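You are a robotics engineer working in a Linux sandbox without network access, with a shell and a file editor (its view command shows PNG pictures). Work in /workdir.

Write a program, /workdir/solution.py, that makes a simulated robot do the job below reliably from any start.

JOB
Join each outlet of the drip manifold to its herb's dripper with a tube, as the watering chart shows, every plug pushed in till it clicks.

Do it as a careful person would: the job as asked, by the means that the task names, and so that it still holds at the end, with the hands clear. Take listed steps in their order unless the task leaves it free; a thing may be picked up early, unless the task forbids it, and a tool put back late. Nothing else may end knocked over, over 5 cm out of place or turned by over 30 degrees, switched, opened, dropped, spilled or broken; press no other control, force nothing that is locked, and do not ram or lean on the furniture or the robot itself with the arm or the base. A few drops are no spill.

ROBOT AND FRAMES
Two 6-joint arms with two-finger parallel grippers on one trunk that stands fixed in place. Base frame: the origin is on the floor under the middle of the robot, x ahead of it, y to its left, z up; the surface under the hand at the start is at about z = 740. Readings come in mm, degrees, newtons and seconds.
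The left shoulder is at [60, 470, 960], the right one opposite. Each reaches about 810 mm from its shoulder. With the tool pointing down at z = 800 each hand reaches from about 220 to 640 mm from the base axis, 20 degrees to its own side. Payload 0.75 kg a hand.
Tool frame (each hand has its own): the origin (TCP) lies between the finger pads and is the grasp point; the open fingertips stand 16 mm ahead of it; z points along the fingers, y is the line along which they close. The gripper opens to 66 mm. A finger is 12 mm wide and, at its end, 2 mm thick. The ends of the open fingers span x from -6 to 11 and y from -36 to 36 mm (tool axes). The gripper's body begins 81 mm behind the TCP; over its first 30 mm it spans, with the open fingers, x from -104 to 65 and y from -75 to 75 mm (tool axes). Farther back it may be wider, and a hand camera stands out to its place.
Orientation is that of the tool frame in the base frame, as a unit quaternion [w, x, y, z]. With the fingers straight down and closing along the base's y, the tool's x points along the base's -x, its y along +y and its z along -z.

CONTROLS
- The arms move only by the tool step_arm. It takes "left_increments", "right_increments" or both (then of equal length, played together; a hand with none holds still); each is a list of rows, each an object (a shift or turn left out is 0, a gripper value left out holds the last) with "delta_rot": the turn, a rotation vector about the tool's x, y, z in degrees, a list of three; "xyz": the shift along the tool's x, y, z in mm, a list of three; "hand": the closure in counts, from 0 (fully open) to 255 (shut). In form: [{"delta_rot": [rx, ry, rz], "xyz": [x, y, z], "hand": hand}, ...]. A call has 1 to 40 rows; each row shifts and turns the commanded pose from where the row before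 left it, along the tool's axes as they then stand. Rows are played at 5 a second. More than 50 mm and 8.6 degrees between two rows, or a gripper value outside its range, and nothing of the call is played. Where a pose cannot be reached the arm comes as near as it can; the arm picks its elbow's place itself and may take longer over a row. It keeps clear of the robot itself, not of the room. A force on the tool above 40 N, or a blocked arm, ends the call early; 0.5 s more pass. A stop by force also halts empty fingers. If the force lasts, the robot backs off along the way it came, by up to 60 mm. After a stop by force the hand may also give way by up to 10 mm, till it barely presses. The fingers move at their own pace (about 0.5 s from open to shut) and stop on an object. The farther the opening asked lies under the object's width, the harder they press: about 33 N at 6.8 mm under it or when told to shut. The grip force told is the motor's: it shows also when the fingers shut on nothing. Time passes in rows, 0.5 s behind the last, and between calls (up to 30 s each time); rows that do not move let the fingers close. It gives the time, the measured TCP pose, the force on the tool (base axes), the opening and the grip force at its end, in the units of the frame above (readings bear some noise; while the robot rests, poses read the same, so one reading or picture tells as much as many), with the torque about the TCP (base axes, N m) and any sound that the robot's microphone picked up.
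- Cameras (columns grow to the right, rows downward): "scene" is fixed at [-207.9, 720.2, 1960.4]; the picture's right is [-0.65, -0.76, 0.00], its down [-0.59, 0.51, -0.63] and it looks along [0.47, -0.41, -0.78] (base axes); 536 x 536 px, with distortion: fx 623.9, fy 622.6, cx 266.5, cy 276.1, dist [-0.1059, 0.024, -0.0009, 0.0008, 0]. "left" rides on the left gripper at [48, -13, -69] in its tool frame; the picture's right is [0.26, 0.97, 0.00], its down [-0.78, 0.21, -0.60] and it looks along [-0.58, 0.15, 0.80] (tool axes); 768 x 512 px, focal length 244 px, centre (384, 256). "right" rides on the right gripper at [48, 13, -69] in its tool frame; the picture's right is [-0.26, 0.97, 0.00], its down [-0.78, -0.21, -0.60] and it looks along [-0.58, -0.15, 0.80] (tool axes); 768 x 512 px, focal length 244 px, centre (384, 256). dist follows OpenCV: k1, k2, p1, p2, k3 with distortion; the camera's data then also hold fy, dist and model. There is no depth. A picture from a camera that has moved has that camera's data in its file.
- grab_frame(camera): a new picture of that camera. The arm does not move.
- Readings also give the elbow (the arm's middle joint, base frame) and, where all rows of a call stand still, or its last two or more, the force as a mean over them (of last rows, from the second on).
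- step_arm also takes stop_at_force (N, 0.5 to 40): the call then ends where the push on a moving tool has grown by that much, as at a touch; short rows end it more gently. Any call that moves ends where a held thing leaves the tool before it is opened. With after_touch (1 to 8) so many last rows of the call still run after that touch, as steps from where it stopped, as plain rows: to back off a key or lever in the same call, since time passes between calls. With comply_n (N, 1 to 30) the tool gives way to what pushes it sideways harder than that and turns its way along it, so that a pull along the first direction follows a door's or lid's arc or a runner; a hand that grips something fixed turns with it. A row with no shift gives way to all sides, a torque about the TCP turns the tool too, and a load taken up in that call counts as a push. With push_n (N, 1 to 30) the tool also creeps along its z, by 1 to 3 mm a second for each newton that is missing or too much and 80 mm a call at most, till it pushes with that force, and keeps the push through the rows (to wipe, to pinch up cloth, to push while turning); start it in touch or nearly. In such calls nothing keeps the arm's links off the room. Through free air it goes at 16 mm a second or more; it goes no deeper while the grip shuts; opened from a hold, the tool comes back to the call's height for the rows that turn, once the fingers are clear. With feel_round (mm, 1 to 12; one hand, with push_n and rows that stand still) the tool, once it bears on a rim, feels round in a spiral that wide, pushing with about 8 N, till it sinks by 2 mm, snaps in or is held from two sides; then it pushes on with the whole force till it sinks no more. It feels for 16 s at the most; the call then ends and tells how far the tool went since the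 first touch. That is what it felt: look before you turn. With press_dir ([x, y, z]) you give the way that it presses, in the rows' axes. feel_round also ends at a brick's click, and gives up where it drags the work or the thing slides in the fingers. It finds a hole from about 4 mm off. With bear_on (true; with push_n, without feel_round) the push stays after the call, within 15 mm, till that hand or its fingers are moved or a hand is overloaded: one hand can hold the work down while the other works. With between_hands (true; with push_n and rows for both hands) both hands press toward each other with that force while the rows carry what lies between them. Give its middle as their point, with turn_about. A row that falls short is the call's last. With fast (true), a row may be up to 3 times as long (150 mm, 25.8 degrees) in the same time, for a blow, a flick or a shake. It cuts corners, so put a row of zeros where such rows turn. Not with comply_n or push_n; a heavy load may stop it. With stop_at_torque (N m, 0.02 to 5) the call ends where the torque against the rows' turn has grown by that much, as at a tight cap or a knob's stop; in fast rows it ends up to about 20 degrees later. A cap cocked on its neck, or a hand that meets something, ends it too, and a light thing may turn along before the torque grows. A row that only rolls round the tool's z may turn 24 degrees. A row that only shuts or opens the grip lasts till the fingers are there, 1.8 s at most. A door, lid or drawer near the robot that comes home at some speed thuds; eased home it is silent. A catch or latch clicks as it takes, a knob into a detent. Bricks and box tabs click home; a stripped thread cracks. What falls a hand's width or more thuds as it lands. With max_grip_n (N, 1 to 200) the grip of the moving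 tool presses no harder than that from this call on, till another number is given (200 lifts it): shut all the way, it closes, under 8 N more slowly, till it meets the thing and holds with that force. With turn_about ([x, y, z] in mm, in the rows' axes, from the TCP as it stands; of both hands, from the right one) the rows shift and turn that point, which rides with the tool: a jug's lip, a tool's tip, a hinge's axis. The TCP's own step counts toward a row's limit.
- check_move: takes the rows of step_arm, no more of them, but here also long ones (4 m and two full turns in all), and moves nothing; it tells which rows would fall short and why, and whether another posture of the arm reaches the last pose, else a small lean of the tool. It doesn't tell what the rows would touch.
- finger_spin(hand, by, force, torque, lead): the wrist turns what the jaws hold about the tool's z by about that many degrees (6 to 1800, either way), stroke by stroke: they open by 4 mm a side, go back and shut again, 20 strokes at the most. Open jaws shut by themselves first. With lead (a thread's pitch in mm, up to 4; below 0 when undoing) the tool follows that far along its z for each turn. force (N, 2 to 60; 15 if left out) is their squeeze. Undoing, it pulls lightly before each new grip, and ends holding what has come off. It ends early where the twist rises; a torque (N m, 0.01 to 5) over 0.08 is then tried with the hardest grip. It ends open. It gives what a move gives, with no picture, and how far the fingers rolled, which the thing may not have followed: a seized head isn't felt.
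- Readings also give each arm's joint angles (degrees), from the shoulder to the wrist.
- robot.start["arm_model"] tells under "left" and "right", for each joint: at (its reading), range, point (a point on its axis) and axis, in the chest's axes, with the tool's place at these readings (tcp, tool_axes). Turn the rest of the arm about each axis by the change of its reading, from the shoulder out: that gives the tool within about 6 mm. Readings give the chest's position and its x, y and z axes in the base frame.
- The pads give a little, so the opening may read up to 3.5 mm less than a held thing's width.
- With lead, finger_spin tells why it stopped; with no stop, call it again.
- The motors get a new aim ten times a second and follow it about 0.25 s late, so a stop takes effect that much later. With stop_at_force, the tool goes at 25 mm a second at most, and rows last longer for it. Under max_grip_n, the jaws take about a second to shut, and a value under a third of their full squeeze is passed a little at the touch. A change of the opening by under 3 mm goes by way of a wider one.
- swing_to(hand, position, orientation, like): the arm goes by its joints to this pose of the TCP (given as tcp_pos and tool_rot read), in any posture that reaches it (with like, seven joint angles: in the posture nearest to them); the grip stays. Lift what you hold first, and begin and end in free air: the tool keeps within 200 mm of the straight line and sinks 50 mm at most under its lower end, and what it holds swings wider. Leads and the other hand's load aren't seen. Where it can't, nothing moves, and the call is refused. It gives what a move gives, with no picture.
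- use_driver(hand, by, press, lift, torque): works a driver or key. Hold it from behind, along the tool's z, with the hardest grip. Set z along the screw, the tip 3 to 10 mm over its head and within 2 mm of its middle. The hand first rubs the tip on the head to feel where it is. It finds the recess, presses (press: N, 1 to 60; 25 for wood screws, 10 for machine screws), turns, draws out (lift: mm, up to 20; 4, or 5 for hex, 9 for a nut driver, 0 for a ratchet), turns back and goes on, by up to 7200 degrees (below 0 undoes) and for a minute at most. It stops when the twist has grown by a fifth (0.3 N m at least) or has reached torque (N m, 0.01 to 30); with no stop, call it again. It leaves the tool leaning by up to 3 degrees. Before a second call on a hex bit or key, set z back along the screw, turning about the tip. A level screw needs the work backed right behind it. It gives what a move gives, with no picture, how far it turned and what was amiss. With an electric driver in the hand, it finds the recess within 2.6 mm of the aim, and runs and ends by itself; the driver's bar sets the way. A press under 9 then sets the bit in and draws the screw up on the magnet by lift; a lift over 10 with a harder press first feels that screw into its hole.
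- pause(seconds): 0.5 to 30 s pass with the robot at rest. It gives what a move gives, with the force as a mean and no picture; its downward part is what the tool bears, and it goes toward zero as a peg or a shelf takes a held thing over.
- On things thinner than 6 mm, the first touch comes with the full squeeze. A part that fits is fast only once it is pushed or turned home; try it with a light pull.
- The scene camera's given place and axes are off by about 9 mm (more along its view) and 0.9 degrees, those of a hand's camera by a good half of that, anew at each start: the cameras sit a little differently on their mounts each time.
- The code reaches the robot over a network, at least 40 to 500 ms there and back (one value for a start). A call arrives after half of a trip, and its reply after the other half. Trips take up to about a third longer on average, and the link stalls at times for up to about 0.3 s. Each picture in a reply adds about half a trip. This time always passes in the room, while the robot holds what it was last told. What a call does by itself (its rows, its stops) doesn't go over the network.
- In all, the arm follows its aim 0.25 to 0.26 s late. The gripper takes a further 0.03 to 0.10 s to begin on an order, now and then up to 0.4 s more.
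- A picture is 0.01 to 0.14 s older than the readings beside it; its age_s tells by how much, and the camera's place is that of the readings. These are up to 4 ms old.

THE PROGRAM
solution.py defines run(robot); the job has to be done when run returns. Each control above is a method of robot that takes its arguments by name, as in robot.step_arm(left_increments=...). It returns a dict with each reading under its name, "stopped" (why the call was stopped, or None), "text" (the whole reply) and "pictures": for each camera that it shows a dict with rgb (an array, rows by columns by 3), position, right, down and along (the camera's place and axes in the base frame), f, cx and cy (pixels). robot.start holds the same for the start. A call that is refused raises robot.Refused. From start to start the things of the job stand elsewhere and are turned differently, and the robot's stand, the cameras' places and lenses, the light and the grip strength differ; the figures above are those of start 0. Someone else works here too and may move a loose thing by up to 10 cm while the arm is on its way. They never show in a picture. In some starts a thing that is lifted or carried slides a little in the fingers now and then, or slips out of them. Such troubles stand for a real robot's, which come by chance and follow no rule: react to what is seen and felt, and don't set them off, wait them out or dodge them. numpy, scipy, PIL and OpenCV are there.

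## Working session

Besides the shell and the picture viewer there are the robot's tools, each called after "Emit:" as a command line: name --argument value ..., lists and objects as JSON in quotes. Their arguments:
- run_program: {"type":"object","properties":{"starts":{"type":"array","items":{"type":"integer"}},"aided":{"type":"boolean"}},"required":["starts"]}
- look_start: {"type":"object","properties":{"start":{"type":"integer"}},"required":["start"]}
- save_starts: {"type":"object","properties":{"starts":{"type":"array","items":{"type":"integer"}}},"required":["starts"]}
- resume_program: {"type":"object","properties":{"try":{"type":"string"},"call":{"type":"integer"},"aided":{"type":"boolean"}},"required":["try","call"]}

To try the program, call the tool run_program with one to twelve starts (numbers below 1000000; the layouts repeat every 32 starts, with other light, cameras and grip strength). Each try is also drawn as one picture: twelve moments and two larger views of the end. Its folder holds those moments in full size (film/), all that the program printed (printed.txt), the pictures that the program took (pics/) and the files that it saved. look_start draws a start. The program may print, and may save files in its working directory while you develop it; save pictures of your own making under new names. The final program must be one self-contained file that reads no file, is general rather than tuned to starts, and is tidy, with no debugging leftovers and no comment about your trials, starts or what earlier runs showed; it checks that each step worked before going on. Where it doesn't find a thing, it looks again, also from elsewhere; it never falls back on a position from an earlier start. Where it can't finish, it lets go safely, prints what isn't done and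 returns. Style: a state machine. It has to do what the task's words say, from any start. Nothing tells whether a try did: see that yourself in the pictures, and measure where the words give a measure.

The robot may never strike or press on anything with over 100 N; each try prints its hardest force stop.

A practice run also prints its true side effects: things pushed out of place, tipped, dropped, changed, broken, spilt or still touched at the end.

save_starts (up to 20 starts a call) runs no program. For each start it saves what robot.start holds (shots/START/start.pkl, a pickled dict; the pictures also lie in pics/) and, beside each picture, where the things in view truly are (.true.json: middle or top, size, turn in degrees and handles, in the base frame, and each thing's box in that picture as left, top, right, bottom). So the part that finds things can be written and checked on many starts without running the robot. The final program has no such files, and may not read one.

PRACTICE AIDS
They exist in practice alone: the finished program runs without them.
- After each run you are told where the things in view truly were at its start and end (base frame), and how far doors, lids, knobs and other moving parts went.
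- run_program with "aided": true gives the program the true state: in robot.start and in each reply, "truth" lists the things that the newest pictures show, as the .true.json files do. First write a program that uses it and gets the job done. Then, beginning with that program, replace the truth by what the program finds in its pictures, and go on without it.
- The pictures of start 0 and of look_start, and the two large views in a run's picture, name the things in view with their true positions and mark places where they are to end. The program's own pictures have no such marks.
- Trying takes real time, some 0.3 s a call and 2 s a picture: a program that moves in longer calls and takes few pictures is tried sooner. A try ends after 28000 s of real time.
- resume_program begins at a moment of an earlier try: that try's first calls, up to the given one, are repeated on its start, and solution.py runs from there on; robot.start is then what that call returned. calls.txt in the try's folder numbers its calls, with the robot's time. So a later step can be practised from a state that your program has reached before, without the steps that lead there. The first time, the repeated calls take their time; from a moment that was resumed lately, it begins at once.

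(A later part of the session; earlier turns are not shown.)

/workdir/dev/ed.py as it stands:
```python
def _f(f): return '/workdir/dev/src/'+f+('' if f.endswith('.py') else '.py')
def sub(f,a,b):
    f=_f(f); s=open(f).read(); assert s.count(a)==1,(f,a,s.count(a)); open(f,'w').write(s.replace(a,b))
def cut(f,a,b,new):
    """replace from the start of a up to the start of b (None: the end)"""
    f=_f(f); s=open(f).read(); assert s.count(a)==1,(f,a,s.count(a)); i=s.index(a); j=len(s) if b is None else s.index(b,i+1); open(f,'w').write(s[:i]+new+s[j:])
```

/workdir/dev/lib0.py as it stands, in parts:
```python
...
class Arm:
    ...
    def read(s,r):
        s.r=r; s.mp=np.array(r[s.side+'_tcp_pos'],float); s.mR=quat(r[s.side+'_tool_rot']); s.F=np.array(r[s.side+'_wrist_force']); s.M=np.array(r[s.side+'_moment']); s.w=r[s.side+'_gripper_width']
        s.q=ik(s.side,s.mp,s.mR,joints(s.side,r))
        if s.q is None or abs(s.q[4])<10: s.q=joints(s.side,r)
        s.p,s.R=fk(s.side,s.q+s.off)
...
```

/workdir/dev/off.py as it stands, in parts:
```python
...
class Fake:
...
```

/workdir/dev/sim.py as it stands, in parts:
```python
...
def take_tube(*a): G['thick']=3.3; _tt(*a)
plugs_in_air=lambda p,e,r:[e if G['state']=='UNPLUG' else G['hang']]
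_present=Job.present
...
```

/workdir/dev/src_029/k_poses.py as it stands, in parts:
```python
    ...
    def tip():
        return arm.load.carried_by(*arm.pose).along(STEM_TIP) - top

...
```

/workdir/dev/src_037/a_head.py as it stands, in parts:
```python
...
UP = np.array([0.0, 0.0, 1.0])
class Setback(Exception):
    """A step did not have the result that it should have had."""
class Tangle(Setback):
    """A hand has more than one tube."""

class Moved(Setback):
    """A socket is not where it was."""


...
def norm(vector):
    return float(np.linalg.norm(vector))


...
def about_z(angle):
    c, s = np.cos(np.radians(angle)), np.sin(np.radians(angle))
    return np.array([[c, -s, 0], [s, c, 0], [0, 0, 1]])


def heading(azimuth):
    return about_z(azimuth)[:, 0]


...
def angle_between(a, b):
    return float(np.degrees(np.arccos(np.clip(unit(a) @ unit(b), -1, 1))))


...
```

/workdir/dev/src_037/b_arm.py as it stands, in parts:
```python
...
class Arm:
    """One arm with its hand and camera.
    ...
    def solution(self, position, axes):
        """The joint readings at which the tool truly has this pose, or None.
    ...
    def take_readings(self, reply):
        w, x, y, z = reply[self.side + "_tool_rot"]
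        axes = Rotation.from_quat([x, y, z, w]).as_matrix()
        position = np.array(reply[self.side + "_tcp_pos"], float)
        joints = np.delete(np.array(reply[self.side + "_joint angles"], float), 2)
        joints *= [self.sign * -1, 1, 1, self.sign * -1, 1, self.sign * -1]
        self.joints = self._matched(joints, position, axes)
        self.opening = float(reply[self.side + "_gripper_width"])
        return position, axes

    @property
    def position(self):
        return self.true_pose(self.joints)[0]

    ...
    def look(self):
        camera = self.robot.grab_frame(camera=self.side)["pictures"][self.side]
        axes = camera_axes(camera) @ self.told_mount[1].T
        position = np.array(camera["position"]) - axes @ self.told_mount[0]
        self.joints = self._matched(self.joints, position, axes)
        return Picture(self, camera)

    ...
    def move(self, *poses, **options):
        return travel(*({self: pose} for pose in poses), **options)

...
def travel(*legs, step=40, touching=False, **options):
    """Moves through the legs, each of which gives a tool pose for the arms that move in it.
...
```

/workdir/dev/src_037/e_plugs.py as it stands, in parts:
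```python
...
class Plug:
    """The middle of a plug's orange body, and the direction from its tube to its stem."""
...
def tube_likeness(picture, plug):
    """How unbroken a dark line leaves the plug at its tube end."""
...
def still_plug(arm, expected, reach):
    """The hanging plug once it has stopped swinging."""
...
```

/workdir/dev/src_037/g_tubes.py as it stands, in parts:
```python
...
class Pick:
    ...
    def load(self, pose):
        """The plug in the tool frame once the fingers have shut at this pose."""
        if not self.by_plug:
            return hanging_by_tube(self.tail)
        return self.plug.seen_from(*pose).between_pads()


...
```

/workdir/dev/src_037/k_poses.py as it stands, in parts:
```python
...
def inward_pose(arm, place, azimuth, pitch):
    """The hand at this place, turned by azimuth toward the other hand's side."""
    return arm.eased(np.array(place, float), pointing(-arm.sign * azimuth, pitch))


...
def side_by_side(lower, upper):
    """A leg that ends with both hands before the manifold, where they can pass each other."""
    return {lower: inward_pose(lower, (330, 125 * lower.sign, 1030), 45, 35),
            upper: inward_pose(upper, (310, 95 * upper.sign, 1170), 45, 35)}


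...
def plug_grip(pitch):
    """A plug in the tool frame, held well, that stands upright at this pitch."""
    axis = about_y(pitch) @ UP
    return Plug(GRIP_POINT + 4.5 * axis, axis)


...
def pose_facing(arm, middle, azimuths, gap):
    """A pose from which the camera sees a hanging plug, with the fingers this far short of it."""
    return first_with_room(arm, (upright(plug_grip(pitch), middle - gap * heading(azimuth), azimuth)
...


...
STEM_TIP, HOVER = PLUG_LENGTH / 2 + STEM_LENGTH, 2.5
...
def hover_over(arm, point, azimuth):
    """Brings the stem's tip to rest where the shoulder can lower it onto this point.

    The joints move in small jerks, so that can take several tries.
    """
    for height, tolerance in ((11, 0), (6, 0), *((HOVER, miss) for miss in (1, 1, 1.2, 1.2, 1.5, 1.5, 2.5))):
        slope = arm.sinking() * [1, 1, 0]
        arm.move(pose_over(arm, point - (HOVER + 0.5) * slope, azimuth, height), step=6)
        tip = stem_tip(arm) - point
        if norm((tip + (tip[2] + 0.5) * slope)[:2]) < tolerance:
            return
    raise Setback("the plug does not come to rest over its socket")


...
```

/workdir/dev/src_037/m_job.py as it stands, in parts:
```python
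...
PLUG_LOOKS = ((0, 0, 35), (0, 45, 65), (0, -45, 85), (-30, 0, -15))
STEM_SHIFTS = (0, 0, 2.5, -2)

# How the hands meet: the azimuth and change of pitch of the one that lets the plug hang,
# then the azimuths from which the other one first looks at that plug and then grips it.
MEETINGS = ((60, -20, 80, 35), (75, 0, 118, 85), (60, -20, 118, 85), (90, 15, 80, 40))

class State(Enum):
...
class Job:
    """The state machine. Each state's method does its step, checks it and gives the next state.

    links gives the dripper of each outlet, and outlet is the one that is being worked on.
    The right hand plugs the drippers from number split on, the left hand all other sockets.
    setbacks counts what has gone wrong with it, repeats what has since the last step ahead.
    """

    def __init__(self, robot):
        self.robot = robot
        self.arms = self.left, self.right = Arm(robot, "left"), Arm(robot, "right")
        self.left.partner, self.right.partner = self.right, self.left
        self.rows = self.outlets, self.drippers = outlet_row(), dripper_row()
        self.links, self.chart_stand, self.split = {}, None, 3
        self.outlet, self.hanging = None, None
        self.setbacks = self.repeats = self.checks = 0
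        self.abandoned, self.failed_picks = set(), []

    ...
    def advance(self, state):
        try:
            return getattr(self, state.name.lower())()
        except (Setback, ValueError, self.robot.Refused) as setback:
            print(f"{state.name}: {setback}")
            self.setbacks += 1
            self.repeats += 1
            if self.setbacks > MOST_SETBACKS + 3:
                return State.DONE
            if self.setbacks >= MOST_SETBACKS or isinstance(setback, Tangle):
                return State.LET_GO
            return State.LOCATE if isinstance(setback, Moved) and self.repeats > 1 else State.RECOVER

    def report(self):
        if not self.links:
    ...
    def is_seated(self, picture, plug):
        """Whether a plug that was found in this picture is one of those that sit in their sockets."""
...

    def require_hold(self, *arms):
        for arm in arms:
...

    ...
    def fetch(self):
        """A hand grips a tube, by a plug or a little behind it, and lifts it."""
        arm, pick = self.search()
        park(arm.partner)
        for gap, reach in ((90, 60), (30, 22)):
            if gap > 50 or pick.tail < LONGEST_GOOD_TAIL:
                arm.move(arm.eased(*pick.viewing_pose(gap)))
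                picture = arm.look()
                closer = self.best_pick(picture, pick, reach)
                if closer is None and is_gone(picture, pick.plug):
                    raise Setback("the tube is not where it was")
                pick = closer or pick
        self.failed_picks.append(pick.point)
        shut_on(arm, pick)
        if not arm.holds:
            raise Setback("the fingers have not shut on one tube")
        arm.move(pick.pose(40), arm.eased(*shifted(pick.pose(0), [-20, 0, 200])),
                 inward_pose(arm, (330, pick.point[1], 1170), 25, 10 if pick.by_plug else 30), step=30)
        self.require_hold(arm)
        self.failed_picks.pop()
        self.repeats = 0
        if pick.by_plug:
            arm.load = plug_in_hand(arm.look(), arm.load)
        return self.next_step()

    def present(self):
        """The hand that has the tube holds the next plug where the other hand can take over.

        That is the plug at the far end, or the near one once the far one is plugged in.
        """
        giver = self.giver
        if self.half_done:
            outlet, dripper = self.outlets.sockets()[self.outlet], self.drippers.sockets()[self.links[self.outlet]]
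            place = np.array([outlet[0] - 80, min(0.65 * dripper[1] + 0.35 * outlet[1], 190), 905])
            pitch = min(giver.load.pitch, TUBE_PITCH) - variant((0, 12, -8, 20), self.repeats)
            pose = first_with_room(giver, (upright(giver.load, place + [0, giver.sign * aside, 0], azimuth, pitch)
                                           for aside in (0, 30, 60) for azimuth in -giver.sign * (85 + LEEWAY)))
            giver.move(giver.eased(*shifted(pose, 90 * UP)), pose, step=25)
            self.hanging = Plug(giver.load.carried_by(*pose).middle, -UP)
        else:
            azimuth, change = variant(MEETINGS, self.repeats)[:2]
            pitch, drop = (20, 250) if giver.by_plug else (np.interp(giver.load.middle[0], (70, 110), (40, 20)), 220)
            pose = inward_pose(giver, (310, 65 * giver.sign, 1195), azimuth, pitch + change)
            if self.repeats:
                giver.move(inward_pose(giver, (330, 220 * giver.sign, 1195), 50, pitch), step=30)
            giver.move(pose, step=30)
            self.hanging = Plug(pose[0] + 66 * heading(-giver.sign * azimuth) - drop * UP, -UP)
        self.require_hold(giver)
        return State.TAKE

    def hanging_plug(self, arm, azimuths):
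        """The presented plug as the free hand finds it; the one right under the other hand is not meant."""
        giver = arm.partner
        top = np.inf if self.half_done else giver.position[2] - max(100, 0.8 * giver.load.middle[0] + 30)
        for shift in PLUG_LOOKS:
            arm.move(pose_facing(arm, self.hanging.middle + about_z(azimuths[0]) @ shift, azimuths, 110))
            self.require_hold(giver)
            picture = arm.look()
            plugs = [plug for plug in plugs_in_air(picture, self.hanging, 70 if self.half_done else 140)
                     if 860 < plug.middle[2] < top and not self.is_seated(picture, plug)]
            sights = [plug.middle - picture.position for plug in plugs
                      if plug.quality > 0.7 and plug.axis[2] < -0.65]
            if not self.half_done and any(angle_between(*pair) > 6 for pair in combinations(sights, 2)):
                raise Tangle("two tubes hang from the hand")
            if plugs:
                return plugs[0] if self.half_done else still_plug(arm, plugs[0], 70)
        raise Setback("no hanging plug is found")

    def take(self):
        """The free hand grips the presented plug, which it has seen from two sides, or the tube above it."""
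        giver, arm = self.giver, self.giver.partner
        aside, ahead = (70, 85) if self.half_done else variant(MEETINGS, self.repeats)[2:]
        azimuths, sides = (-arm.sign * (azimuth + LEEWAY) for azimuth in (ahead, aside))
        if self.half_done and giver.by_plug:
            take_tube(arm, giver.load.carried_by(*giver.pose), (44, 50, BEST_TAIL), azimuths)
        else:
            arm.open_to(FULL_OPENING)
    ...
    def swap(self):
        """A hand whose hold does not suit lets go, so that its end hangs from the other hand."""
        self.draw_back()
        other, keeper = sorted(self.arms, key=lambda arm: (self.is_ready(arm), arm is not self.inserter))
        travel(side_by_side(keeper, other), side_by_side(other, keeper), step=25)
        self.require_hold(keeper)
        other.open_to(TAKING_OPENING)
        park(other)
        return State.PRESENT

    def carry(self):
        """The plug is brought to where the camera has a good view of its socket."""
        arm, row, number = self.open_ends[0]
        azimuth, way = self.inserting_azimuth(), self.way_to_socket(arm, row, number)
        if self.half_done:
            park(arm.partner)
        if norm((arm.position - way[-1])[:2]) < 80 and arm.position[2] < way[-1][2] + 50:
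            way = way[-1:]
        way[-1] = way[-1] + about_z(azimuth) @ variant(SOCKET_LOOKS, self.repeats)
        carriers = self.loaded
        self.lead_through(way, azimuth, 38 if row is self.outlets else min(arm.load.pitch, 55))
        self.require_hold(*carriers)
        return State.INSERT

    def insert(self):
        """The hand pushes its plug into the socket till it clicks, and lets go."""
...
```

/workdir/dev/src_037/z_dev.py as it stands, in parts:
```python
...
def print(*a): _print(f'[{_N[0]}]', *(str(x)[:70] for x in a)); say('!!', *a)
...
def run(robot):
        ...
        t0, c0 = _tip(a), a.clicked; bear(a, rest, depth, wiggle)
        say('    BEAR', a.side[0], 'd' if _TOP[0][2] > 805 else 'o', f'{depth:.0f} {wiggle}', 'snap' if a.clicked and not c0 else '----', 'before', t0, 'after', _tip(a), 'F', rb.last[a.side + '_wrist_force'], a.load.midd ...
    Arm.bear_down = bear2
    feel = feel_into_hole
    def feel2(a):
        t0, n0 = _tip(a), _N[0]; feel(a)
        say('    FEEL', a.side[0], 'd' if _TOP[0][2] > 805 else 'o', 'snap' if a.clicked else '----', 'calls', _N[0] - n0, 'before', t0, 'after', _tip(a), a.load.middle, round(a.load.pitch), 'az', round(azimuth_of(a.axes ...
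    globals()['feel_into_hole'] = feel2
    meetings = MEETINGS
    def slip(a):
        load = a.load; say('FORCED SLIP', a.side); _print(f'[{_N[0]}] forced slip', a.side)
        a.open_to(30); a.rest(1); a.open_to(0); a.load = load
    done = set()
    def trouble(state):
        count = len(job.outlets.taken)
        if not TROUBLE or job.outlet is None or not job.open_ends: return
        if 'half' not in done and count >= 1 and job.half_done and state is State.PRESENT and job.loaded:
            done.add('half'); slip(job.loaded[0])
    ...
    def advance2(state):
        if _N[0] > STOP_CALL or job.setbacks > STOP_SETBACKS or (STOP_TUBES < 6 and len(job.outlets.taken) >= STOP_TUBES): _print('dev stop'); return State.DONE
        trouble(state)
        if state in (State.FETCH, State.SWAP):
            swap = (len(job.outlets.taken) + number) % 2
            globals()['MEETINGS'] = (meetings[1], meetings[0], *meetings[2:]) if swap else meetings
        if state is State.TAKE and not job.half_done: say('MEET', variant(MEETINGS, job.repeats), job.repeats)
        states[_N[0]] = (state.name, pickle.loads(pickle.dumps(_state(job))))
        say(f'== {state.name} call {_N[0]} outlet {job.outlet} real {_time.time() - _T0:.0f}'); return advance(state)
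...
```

```bash
cd /workdir/dev; cat > e13.py <<'E'
exec(open('ed.py').read())
sub('a_head','''class Moved(Setback):''','''class Snag(Setback):
    """The tube has caught on a hand."""


class Moved(Setback):''')
sub('b_arm','''        self.opening = float(reply[self.side + "_gripper_width"])
''','''        self.opening = float(reply[self.side + "_gripper_width"])
        self.force = norm(reply[self.side + "_wrist_force"])
''')
sub('m_job','''STEM_SHIFTS = (0, 0, 2.5, -2)
''','''STEM_SHIFTS = (0, 0, 2.5, -2)
TAUT_FORCE, LOWEST_TAKE = 12.5, 885.0
''')
sub('m_job','((60, -20, 80, 35), (75, 0, 118, 85), (60, -20, 118, 85), (90, 15, 80, 40))','((60, -20, 80, 35), (75, 0, 96, 80), (75, 0, 80, 45), (90, 15, 80, 40))')
sub('m_job','''    setbacks counts what has gone wrong with it, repeats what has since the last step ahead.
''','''    setbacks counts what has gone wrong with it, repeats what has since the last step ahead.
    hanging is where its free plug is expected, and lift how much higher than usual it has to be held.
''')
sub('m_job','self.outlet, self.hanging = None, None','self.outlet, self.hanging, self.lift = None, None, 0.0')
sub('m_job','''                return State.LET_GO
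            return State.LOCATE''','''                return State.LET_GO
            if isinstance(setback, Snag):
                return State.SWAP
            return State.LOCATE''')
sub('m_job','''        self.failed_picks.pop()
        self.repeats = 0
''','''        self.failed_picks.pop()
        self.repeats, self.lift = 0, 0.0
''')
cut('m_job','            pose = inward_pose(giver, (310, 65 * giver.sign, 1195)','        self.require_hold(giver)\n        return State.TAKE','''            place = np.clip(self.outlets.middle[0] - 115, 290, 310), 65 * giver.sign, 1195 + self.lift
            pose = inward_pose(giver, place, azimuth, pitch + change + 0.5 * self.lift)
            if self.repeats:
                giver.move(inward_pose(giver, (330, 220 * giver.sign, 1195), 50, pitch), step=30)
            giver.move(pose, step=30)
            self.hanging = Plug(pose[0] + 66 * heading(-giver.sign * azimuth) - (drop + self.lift) * UP, -UP)
''')
cut('m_job','    def hanging_plug(self','    def take(self','''    def presented_plugs(self, picture):
        """The plugs in the picture that may be the presented one, the likeliest first."""
        giver = picture.arm.partner
        plugs = [plug for plug in plugs_in_air(picture, self.hanging, 70 if self.half_done else 140)
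                 if not self.is_seated(picture, plug)]
        if self.half_done:
            return [plug for plug in plugs if plug.middle[2] > 860]
        top = giver.position[2] - max(100, 0.8 * giver.load.middle[0] + 30)
        plugs = [plug for plug in plugs
                 if 805 < plug.middle[2] < top and plug.axis[2] < -0.45 and tube_likeness(picture, plug) > 0.2]
        sights = [plug.middle - picture.position for plug in plugs
                  if plug.quality > 0.75 and plug.axis[2] < -0.65 and tube_likeness(picture, plug) > 0.45]
        if any(angle_between(*pair) > 6 for pair in combinations(sights, 2)):
            raise Tangle("two tubes hang from the hand")
        return plugs

    def hanging_plug(self, arm, azimuths):
        """The presented plug as the free hand finds it."""
        for shift in PLUG_LOOKS:
            arm.move(pose_facing(arm, self.hanging.middle + about_z(azimuths[0]) @ shift, azimuths, 110))
            self.require_hold(arm.partner)
            plugs = self.presented_plugs(arm.look())
            if plugs:
                break
        else:
            raise Setback("no hanging plug is found")
        if self.half_done:
            return plugs[0]
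        plug = still_plug(arm, plugs[0], 70)
        if plug.middle[2] < LOWEST_TAKE:
            self.lift = min(self.lift + 0.6 * (940 - plug.middle[2]), 80)
            raise Setback("the plug hangs too low")
        return plug

''')
sub('m_job','''        travel(side_by_side(keeper, other), side_by_side(other, keeper), step=25)
''','''        passing = [side_by_side(keeper, other)] if keeper.position[2] < other.position[2] else []
        travel(*passing, side_by_side(other, keeper), step=25)
''')
sub('m_job','''        self.require_hold(*carriers)
''','''        self.require_hold(*carriers)
        if not self.half_done and min(self.left.force, self.right.force) > TAUT_FORCE:
            raise Snag("the tube is taut between the hands")
''')
sub('k_poses','GRIP_POINT + 4.5 * axis','GRIP_POINT + 3.2 * axis')
sub('k_poses','''    for height, tolerance in ((11, 0), (6, 0), *((HOVER, miss) for miss in (1, 1, 1.2, 1.2, 1.5, 1.5, 2.5))):
''','''    for height, tolerance in ((11, 0), (6, 0), *product([HOVER], (1, 1, 1.2, 1.2, 1.5, 1.5, 2, 2, 2.5, 3))):
''')
sub('k_poses','''        if norm((tip + (tip[2] + 0.5) * slope)[:2]) < tolerance:
''','''        miss = (tip + (tip[2] + 0.5) * slope) @ about_z(azimuth)
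        if norm(miss * [0.6, 1, 0]) < tolerance:
''')
sub('z_dev','''        if state in (State.FETCH, State.SWAP):
            swap = (len(job.outlets.taken) + number) % 2
            globals()['MEETINGS'] = (meetings[1], meetings[0], *meetings[2:]) if swap else meetings
''','')
sub('z_dev','''    meetings = MEETINGS
''','')
E
python e13.py; sed -i 's/^plugs_in_air=lambda/tube_likeness=lambda *a:0.6\nplugs_in_air=lambda/' sim.py; cat off.py | head -30; (python sim.py 0 20 0 "(0.6,0.3,0.1)" > s0.txt & M=1 python sim.py 0 20 0 "(0.6,0.3,0.1)" > s1.txt; wait); cut -c1-190 s0.txt | tail -32; cut -c1-190 s1.txt | tail -32
```

```text
# offline harness
import pickle,glob,os,sys,time,numpy as np
np.set_printoptions(precision=2,suppress=True,linewidth=200)
for f in sorted(glob.glob('/workdir/dev/src/[a-y]_*.py')): exec(compile(open(f).read(),f,'exec'))
class Fake:
    def __init__(s,start): s.start=start
    def grab_frame(s,camera): return {'pictures':{camera:s.pic}}
def survey(s,run='018'):
    rb=Fake(pickle.load(open(f'/workdir/shots/{s}/start.pkl','rb'))); A={k:Arm(rb,k) for k in('left','right')}; P=[]
    first={k:Picture(A[k],rb.start['pictures'][k]) for k in A}
    for d in pickle.load(open(f'/workdir/runs/{run}_start{s}/d.pkl','rb')):
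        a=A[d['side']]; a.take_readings(d['reading']); rb.pic=d['pic']; p=a.look(); p.truth=d['truth']; P.append(p)
    calibrate_mount(A['left'],[first['left'],P[0],P[1]]); calibrate_mount(A['right'],[first['right'],P[6],P[7]])
    for k,ii in (('left',(0,1)),('right',(6,7))):
        calibrate_colours(A[k],[P[i] for i in ii])
        for i,p in enumerate(P):
            if p.arm is A[k] and i not in ii: p.rgb*=A[k].colour_gains
    for p in P: p.place()
    return A,P
def show(ims,n,sc=1,name='m'):
    ims=[np.clip(i,0,255).astype(np.uint8) for i in ims]; ims=[cv2.cvtColor(i,cv2.COLOR_GRAY2BGR) if i.ndim==2 else i[...,::-1] for i in ims]
    h=max(i.shape[0] for i in ims); w=max(i.shape[1] for i in ims); ims=[cv2.copyMakeBorder(np.ascontiguousarray(i),0,h-i.shape[0]+2,0,w-i.shape[1]+2,0) for i in ims]
    while len(ims)%n: ims.append(ims[0]*0)
    m=np.vstack([np.hstack(ims[i:i+n]) for i in range(0,len(ims),n)])
    cv2.imwrite(f'/workdir/dev/{name}.png',cv2.resize(m,None,fx=sc,fy=sc,interpolation=cv2.INTER_AREA if sc<1 else cv2.INTER_CUBIC))
def calibrated(s,run='018',idx=(9,2,3,5,8,10,0,1,6,7)):
    A,P=survey(s,run); arms=list(A.values()); V=[P[i] for i in idx]
    O=outlet_row(); Dr=dripper_row()
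    m=calibrate_joints(arms,O,Dr,V)
    for p in P: p.place()
0 304 3/12 fptcici fptSptcici fptSptcici fptciptci fptciptci fptciptci k ['l4/65', 'l56/90', 'l52/90', 'r56/90', 'r56/90', 'r56/90'] OK
1 281 3/12 fptcici fptcici fptcici fptciptci fptciptci fptciptci k ['l4/65', 'l4/65', 'l4/70', 'r56/90', 'r56/90', 'r56/90'] OK
2 290 3/12 fptcici fptcici fptSptcici fptciptci fptciptci fptciptci k ['l4/65', 'l4/70', 'l56/90', 'r56/90', 'r56/90', 'r48/90'] OK
3 276 3/12 fptcici fptcici fptcici fptciptci fptciptci fptciptci k ['l4/65', 'l4/65', 'l4/65', 'r56/90', 'r56/90', 'r44/90'] OK
4 292 3/12 fptcici fptcici fptcici fptciptci fptciptci fptSptciptci k ['l4/65', 'l4/65', 'l4/65', 'r56/90', 'r52/90', 'r116/90'] OK
5 295 3/12 fptcici fptcici fptSptcici fptciptci fptciptci fptciptci k ['l4/65', 'l4/65', 'l48/90', 'r56/90', 'r56/90', 'r56/90'] OK
6 290 3/12 fptcici fptcici fptSptcici fptciptci fptciptci fptciptci k ['l4/65', 'l4/75', 'l56/90', 'r56/90', 'r56/90', 'r56/90'] OK
7 290 3/12 fptcici fptcici fptSptcici fptciptci fptciptci fptciptci k ['l4/65', 'l4/65', 'l56/90', 'r56/90', 'r56/90', 'r56/90'] OK
8 286 3/12 fptcici fptcici fptcici fptciptci fptciptci fptciptci k ['l4/65', 'l4/75', 'l4/75', 'r56/90', 'r56/90', 'r56/90'] OK
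9 318 3/12 fptSptcici fptSptcici fptSptcici fptciptci fptciptci fptciptci k ['l56/90', 'l56/90', 'l56/90', 'r56/90', 'r56/90', 'r56/90'] OK
10 317 3/12 fptcici fptcici fptSptcici fptciptci fptciptci fptSptciptci k ['l4/65', 'l4/65', 'l56/90', 'r56/90', 'r56/90', 'l4/105'] OK
11 283 3/12 fptcici fptcici fptcici fptciptci fptciptci fptciptci k ['l4/65', 'l4/65', 'l4/70', 'r56/90', 'r56/90', 'r56/90'] OK
12 290 3/12 fptcici fptcici fptSptcici fptciptci fptciptci fptciptci k ['l4/65', 'l4/65', 'l44/90', 'r56/90', 'r56/90', 'r56/90'] OK
13 315 3/12 fptcici fptcici fptSptcici fptciptci fptcipt!ptci fptSptciptci k ['l4/65', 'l4/75', 'l52/90', 'r56/90', 'r56/90', 'r116/90'] OK
14 304 3/12 fptcici fptSptcici fptSptcici fptciptci fptciptci fptciptci k ['l4/65', 'l56/90', 'l56/90', 'r56/90', 'r56/90', 'r56/90'] OK
15 290 3/12 fptcici fptcici fptSptcici fptciptci fptciptci fptciptci k ['l4/65', 'l4/65', 'l56/90', 'r56/90', 'r56/90', 'r56/90'] OK
16 296 4/12 fptcici fptcici fptciptci fptciptci fptciptci fptciptci k ['l4/65', 'l4/65', 'r56/90', 'r56/90', 'r56/90', 'l4/65'] OK
17 276 3/12 fptcici fptcici fptcici fptciptci fptciptci fptciptci k ['l4/65', 'l4/65', 'l4/65', 'r56/90', 'r56/90', 'r56/90'] OK
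18 282 3/12 fptcici fptcici fptcici fptcipt!ptci fptciptci fptciptci k ['l4/65', 'l4/65', 'l4/65', 'r56/90', 'r56/90', 'r44/90'] OK
19 276 3/12 fptcici fptcici fptcici fptciptci fptciptci fptciptci k ['l4/65', 'l4/65', 'l4/65', 'r56/90', 'r56/90', 'r52/90'] OK
('fing', 'FETCH') 7 seeds; worst 3 (19, ('right', array([461., -96., 787.])))
('obst', 'FETCH') 13 seeds; worst 4 (8, ('left', array([464., 306., 756.])))
('obst', 'INSERT') 20 seeds; worst 0 (0, ('right', array([543.,  25., 873.])))
2 TAKE: the left hand does not get at the hanging plug
0 304 3/12 fptcici fptSptcici fptSptcici fptciptci fptciptci fptciptci k ['l4/65', 'l56/90', 'l52/90', 'r56/90', 'r56/90', 'r56/90'] OK
1 281 3/12 fptcici fptcici fptcici fptciptci fptciptci fptciptci k ['l4/65', 'l4/65', 'l4/70', 'r56/90', 'r56/90', 'r56/90'] OK
2 290 3/12 fptcici fptcici fptSptcici fptciptci fptciptci fptciptci k ['l4/65', 'l4/70', 'l56/90', 'r56/90', 'r56/90', 'r48/90'] OK
3 276 3/12 fptcici fptcici fptcici fptciptci fptciptci fptciptci k ['l4/65', 'l4/65', 'l4/65', 'r56/90', 'r56/90', 'r44/90'] OK
4 292 3/12 fptcici fptcici fptcici fptciptci fptciptci fptSptciptci k ['l4/65', 'l4/65', 'l4/65', 'r56/90', 'r52/90', 'r116/90'] OK
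5 295 3/12 fptcici fptcici fptSptcici fptciptci fptciptci fptciptci k ['l4/65', 'l4/65', 'l48/90', 'r56/90', 'r56/90', 'r56/90'] OK
6 290 3/12 fptcici fptcici fptSptcici fptciptci fptciptci fptciptci k ['l4/65', 'l4/75', 'l56/90', 'r56/90', 'r56/90', 'r56/90'] OK
7 290 3/12 fptcici fptcici fptSptcici fptciptci fptciptci fptciptci k ['l4/65', 'l4/65', 'l56/90', 'r56/90', 'r56/90', 'r56/90'] OK
8 286 3/12 fptcici fptcici fptcici fptciptci fptciptci fptciptci k ['l4/65', 'l4/75', 'l4/75', 'r56/90', 'r56/90', 'r56/90'] OK
9 318 3/12 fptSptcici fptSptcici fptSptcici fptciptci fptciptci fptciptci k ['l56/90', 'l56/90', 'l56/90', 'r56/90', 'r56/90', 'r56/90'] OK
10 317 3/12 fptcici fptcici fptSptcici fptciptci fptciptci fptSptciptci k ['l4/65', 'l4/65', 'l56/90', 'r56/90', 'r56/90', 'l4/105'] OK
11 283 3/12 fptcici fptcici fptcici fptciptci fptciptci fptciptci k ['l4/65', 'l4/65', 'l4/70', 'r56/90', 'r56/90', 'r56/90'] OK
12 290 3/12 fptcici fptcici fptSptcici fptciptci fptciptci fptciptci k ['l4/65', 'l4/65', 'l44/90', 'r56/90', 'r56/90', 'r56/90'] OK
13 315 3/12 fptcici fptcici fptSptcici fptciptci fptcipt!ptci fptSptciptci k ['l4/65', 'l4/75', 'l52/90', 'r56/90', 'r56/90', 'r116/90'] OK
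14 304 3/12 fptcici fptSptcici fptSptcici fptciptci fptciptci fptciptci k ['l4/65', 'l56/90', 'l56/90', 'r56/90', 'r56/90', 'r56/90'] OK
15 290 3/12 fptcici fptcici fptSptcici fptciptci fptciptci fptciptci k ['l4/65', 'l4/65', 'l56/90', 'r56/90', 'r56/90', 'r56/90'] OK
16 296 4/12 fptcici fptcici fptciptci fptciptci fptciptci fptciptci k ['l4/65', 'l4/65', 'r56/90', 'r56/90', 'r56/90', 'l4/65'] OK
17 276 3/12 fptcici fptcici fptcici fptciptci fptciptci fptciptci k ['l4/65', 'l4/65', 'l4/65', 'r56/90', 'r56/90', 'r56/90'] OK
18 282 3/12 fptcici fptcici fptcici fptcipt!ptci fptciptci fptciptci k ['l4/65', 'l4/65', 'l4/65', 'r56/90', 'r56/90', 'r44/90'] OK
19 276 3/12 fptcici fptcici fptcici fptciptci fptciptci fptciptci k ['l4/65', 'l4/65', 'l4/65', 'r56/90', 'r56/90', 'r52/90'] OK
('fing', 'FETCH') 7 seeds; worst 3 (19, ('right', array([461., -96., 787.])))
('obst', 'FETCH') 13 seeds; worst 4 (8, ('left', array([464., 306., 756.])))
('obst', 'INSERT') 20 seeds; worst 0 (0, ('right', array([543.,  25., 873.])))
2 TAKE: the left hand does not get at the hanging plug
```

```bash
cd /workdir/dev; cat > t36.py <<'E'
exec(open('off.py').read())
np.set_printoptions(precision=0)
rb=Fake(pickle.load(open('/workdir/shots/0/start.pkl','rb'))); a=Arm(rb,'left')
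for x in (290,310):
  for az,ch in ((60,-20),(75,0),(90,15)):
    for pitch in (20,40):
      out=[]
      for lift in (0,40,80):
        p=inward_pose(a,(x,65,1195+lift),az,pitch+ch+0.5*lift); out.append((p[0],round(angle_between(p[1][:,2],-UP)),a.solution(*p)[[2,4]]))
      print(x,az,pitch+ch,*out)
E
python t36.py | sed 's/array//g'
```

```text
290 60 0 (([ 290.,   65., 1195.]), 20, ([ 45., 100.])) (([ 290.,   65., 1235.]), 30, ([46., 93.])) (([ 290.,   65., 1275.]), 40, ([47., 86.]))
290 60 20 (([ 290.,   65., 1195.]), 20, ([ 45., 100.])) (([ 290.,   65., 1235.]), 40, ([63., 76.])) (([ 290.,   65., 1275.]), 60, ([77., 51.]))
290 75 20 (([ 290.,   65., 1195.]), 20, ([ 44., 101.])) (([ 290.,   65., 1235.]), 40, ([62., 78.])) (([ 290.,   65., 1275.]), 60, ([76., 56.]))
290 75 40 (([ 290.,   65., 1195.]), 40, ([74., 69.])) (([ 290.,   65., 1235.]), 60, ([86., 49.])) (([ 290.,   65., 1275.]), 80, ([96., 31.]))
290 90 35 (([ 290.,   65., 1195.]), 35, ([63., 83.])) (([ 290.,   65., 1235.]), 55, ([76., 66.])) (([ 290.,   65., 1275.]), 75, ([86., 54.]))
290 90 55 (([ 290.,   65., 1195.]), 55, ([86., 60.])) (([ 290.,   65., 1235.]), 75, ([95., 51.])) (([ 290.,   65., 1275.]), 95, ([101.,  49.]))
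310 60 0 (([ 310.,   65., 1195.]), 20, ([ 40., 102.])) (([ 310.,   65., 1235.]), 30, ([42., 95.])) (([ 310.,   65., 1275.]), 40, ([43., 87.]))
310 60 20 (([ 310.,   65., 1195.]), 20, ([ 40., 102.])) (([ 310.,   65., 1235.]), 40, ([60., 76.])) (([ 310.,   65., 1275.]), 60, ([75., 52.]))
310 75 20 (([ 310.,   65., 1195.]), 30, ([57., 85.])) (([ 310.,   65., 1235.]), 40, ([58., 79.])) (([ 310.,   65., 1275.]), 60, ([73., 57.]))
310 75 40 (([ 310.,   65., 1195.]), 40, ([71., 70.])) (([ 310.,   65., 1235.]), 60, ([84., 50.])) (([ 310.,   65., 1275.]), 80, ([94., 33.]))
310 90 35 (([ 310.,   65., 1195.]), 35, ([60., 84.])) (([ 310.,   65., 1235.]), 55, ([72., 68.])) (([ 310.,   65., 1275.]), 75, ([83., 56.]))
310 90 55 (([ 310.,   65., 1195.]), 55, ([82., 62.])) (([ 310.,   65., 1235.]), 75, ([92., 53.])) (([ 310.,   65., 1275.]), 95, ([98., 51.]))
```

```bash
cd /workdir/dev; sed -i 's/0.5 \* self.lift)/self.lift \/ 4)/' src/m_job.py; grep -n "self.lift" src/m_job.py; ./mk.sh
```

```text
46:        self.outlet, self.hanging, self.lift = None, None, 0.0
257:        self.repeats, self.lift = 0, 0.0
279:            place = np.clip(self.outlets.middle[0] - 115, 290, 310), 65 * giver.sign, 1195 + self.lift
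280:            pose = inward_pose(giver, place, azimuth, pitch + change + self.lift / 4)
284:            self.hanging = Plug(pose[0] + 66 * heading(-giver.sign * azimuth) - (drop + self.lift) * UP, -UP)
318:            self.lift = min(self.lift + 0.6 * (940 - plug.middle[2]), 80)
2235 solution.py
```

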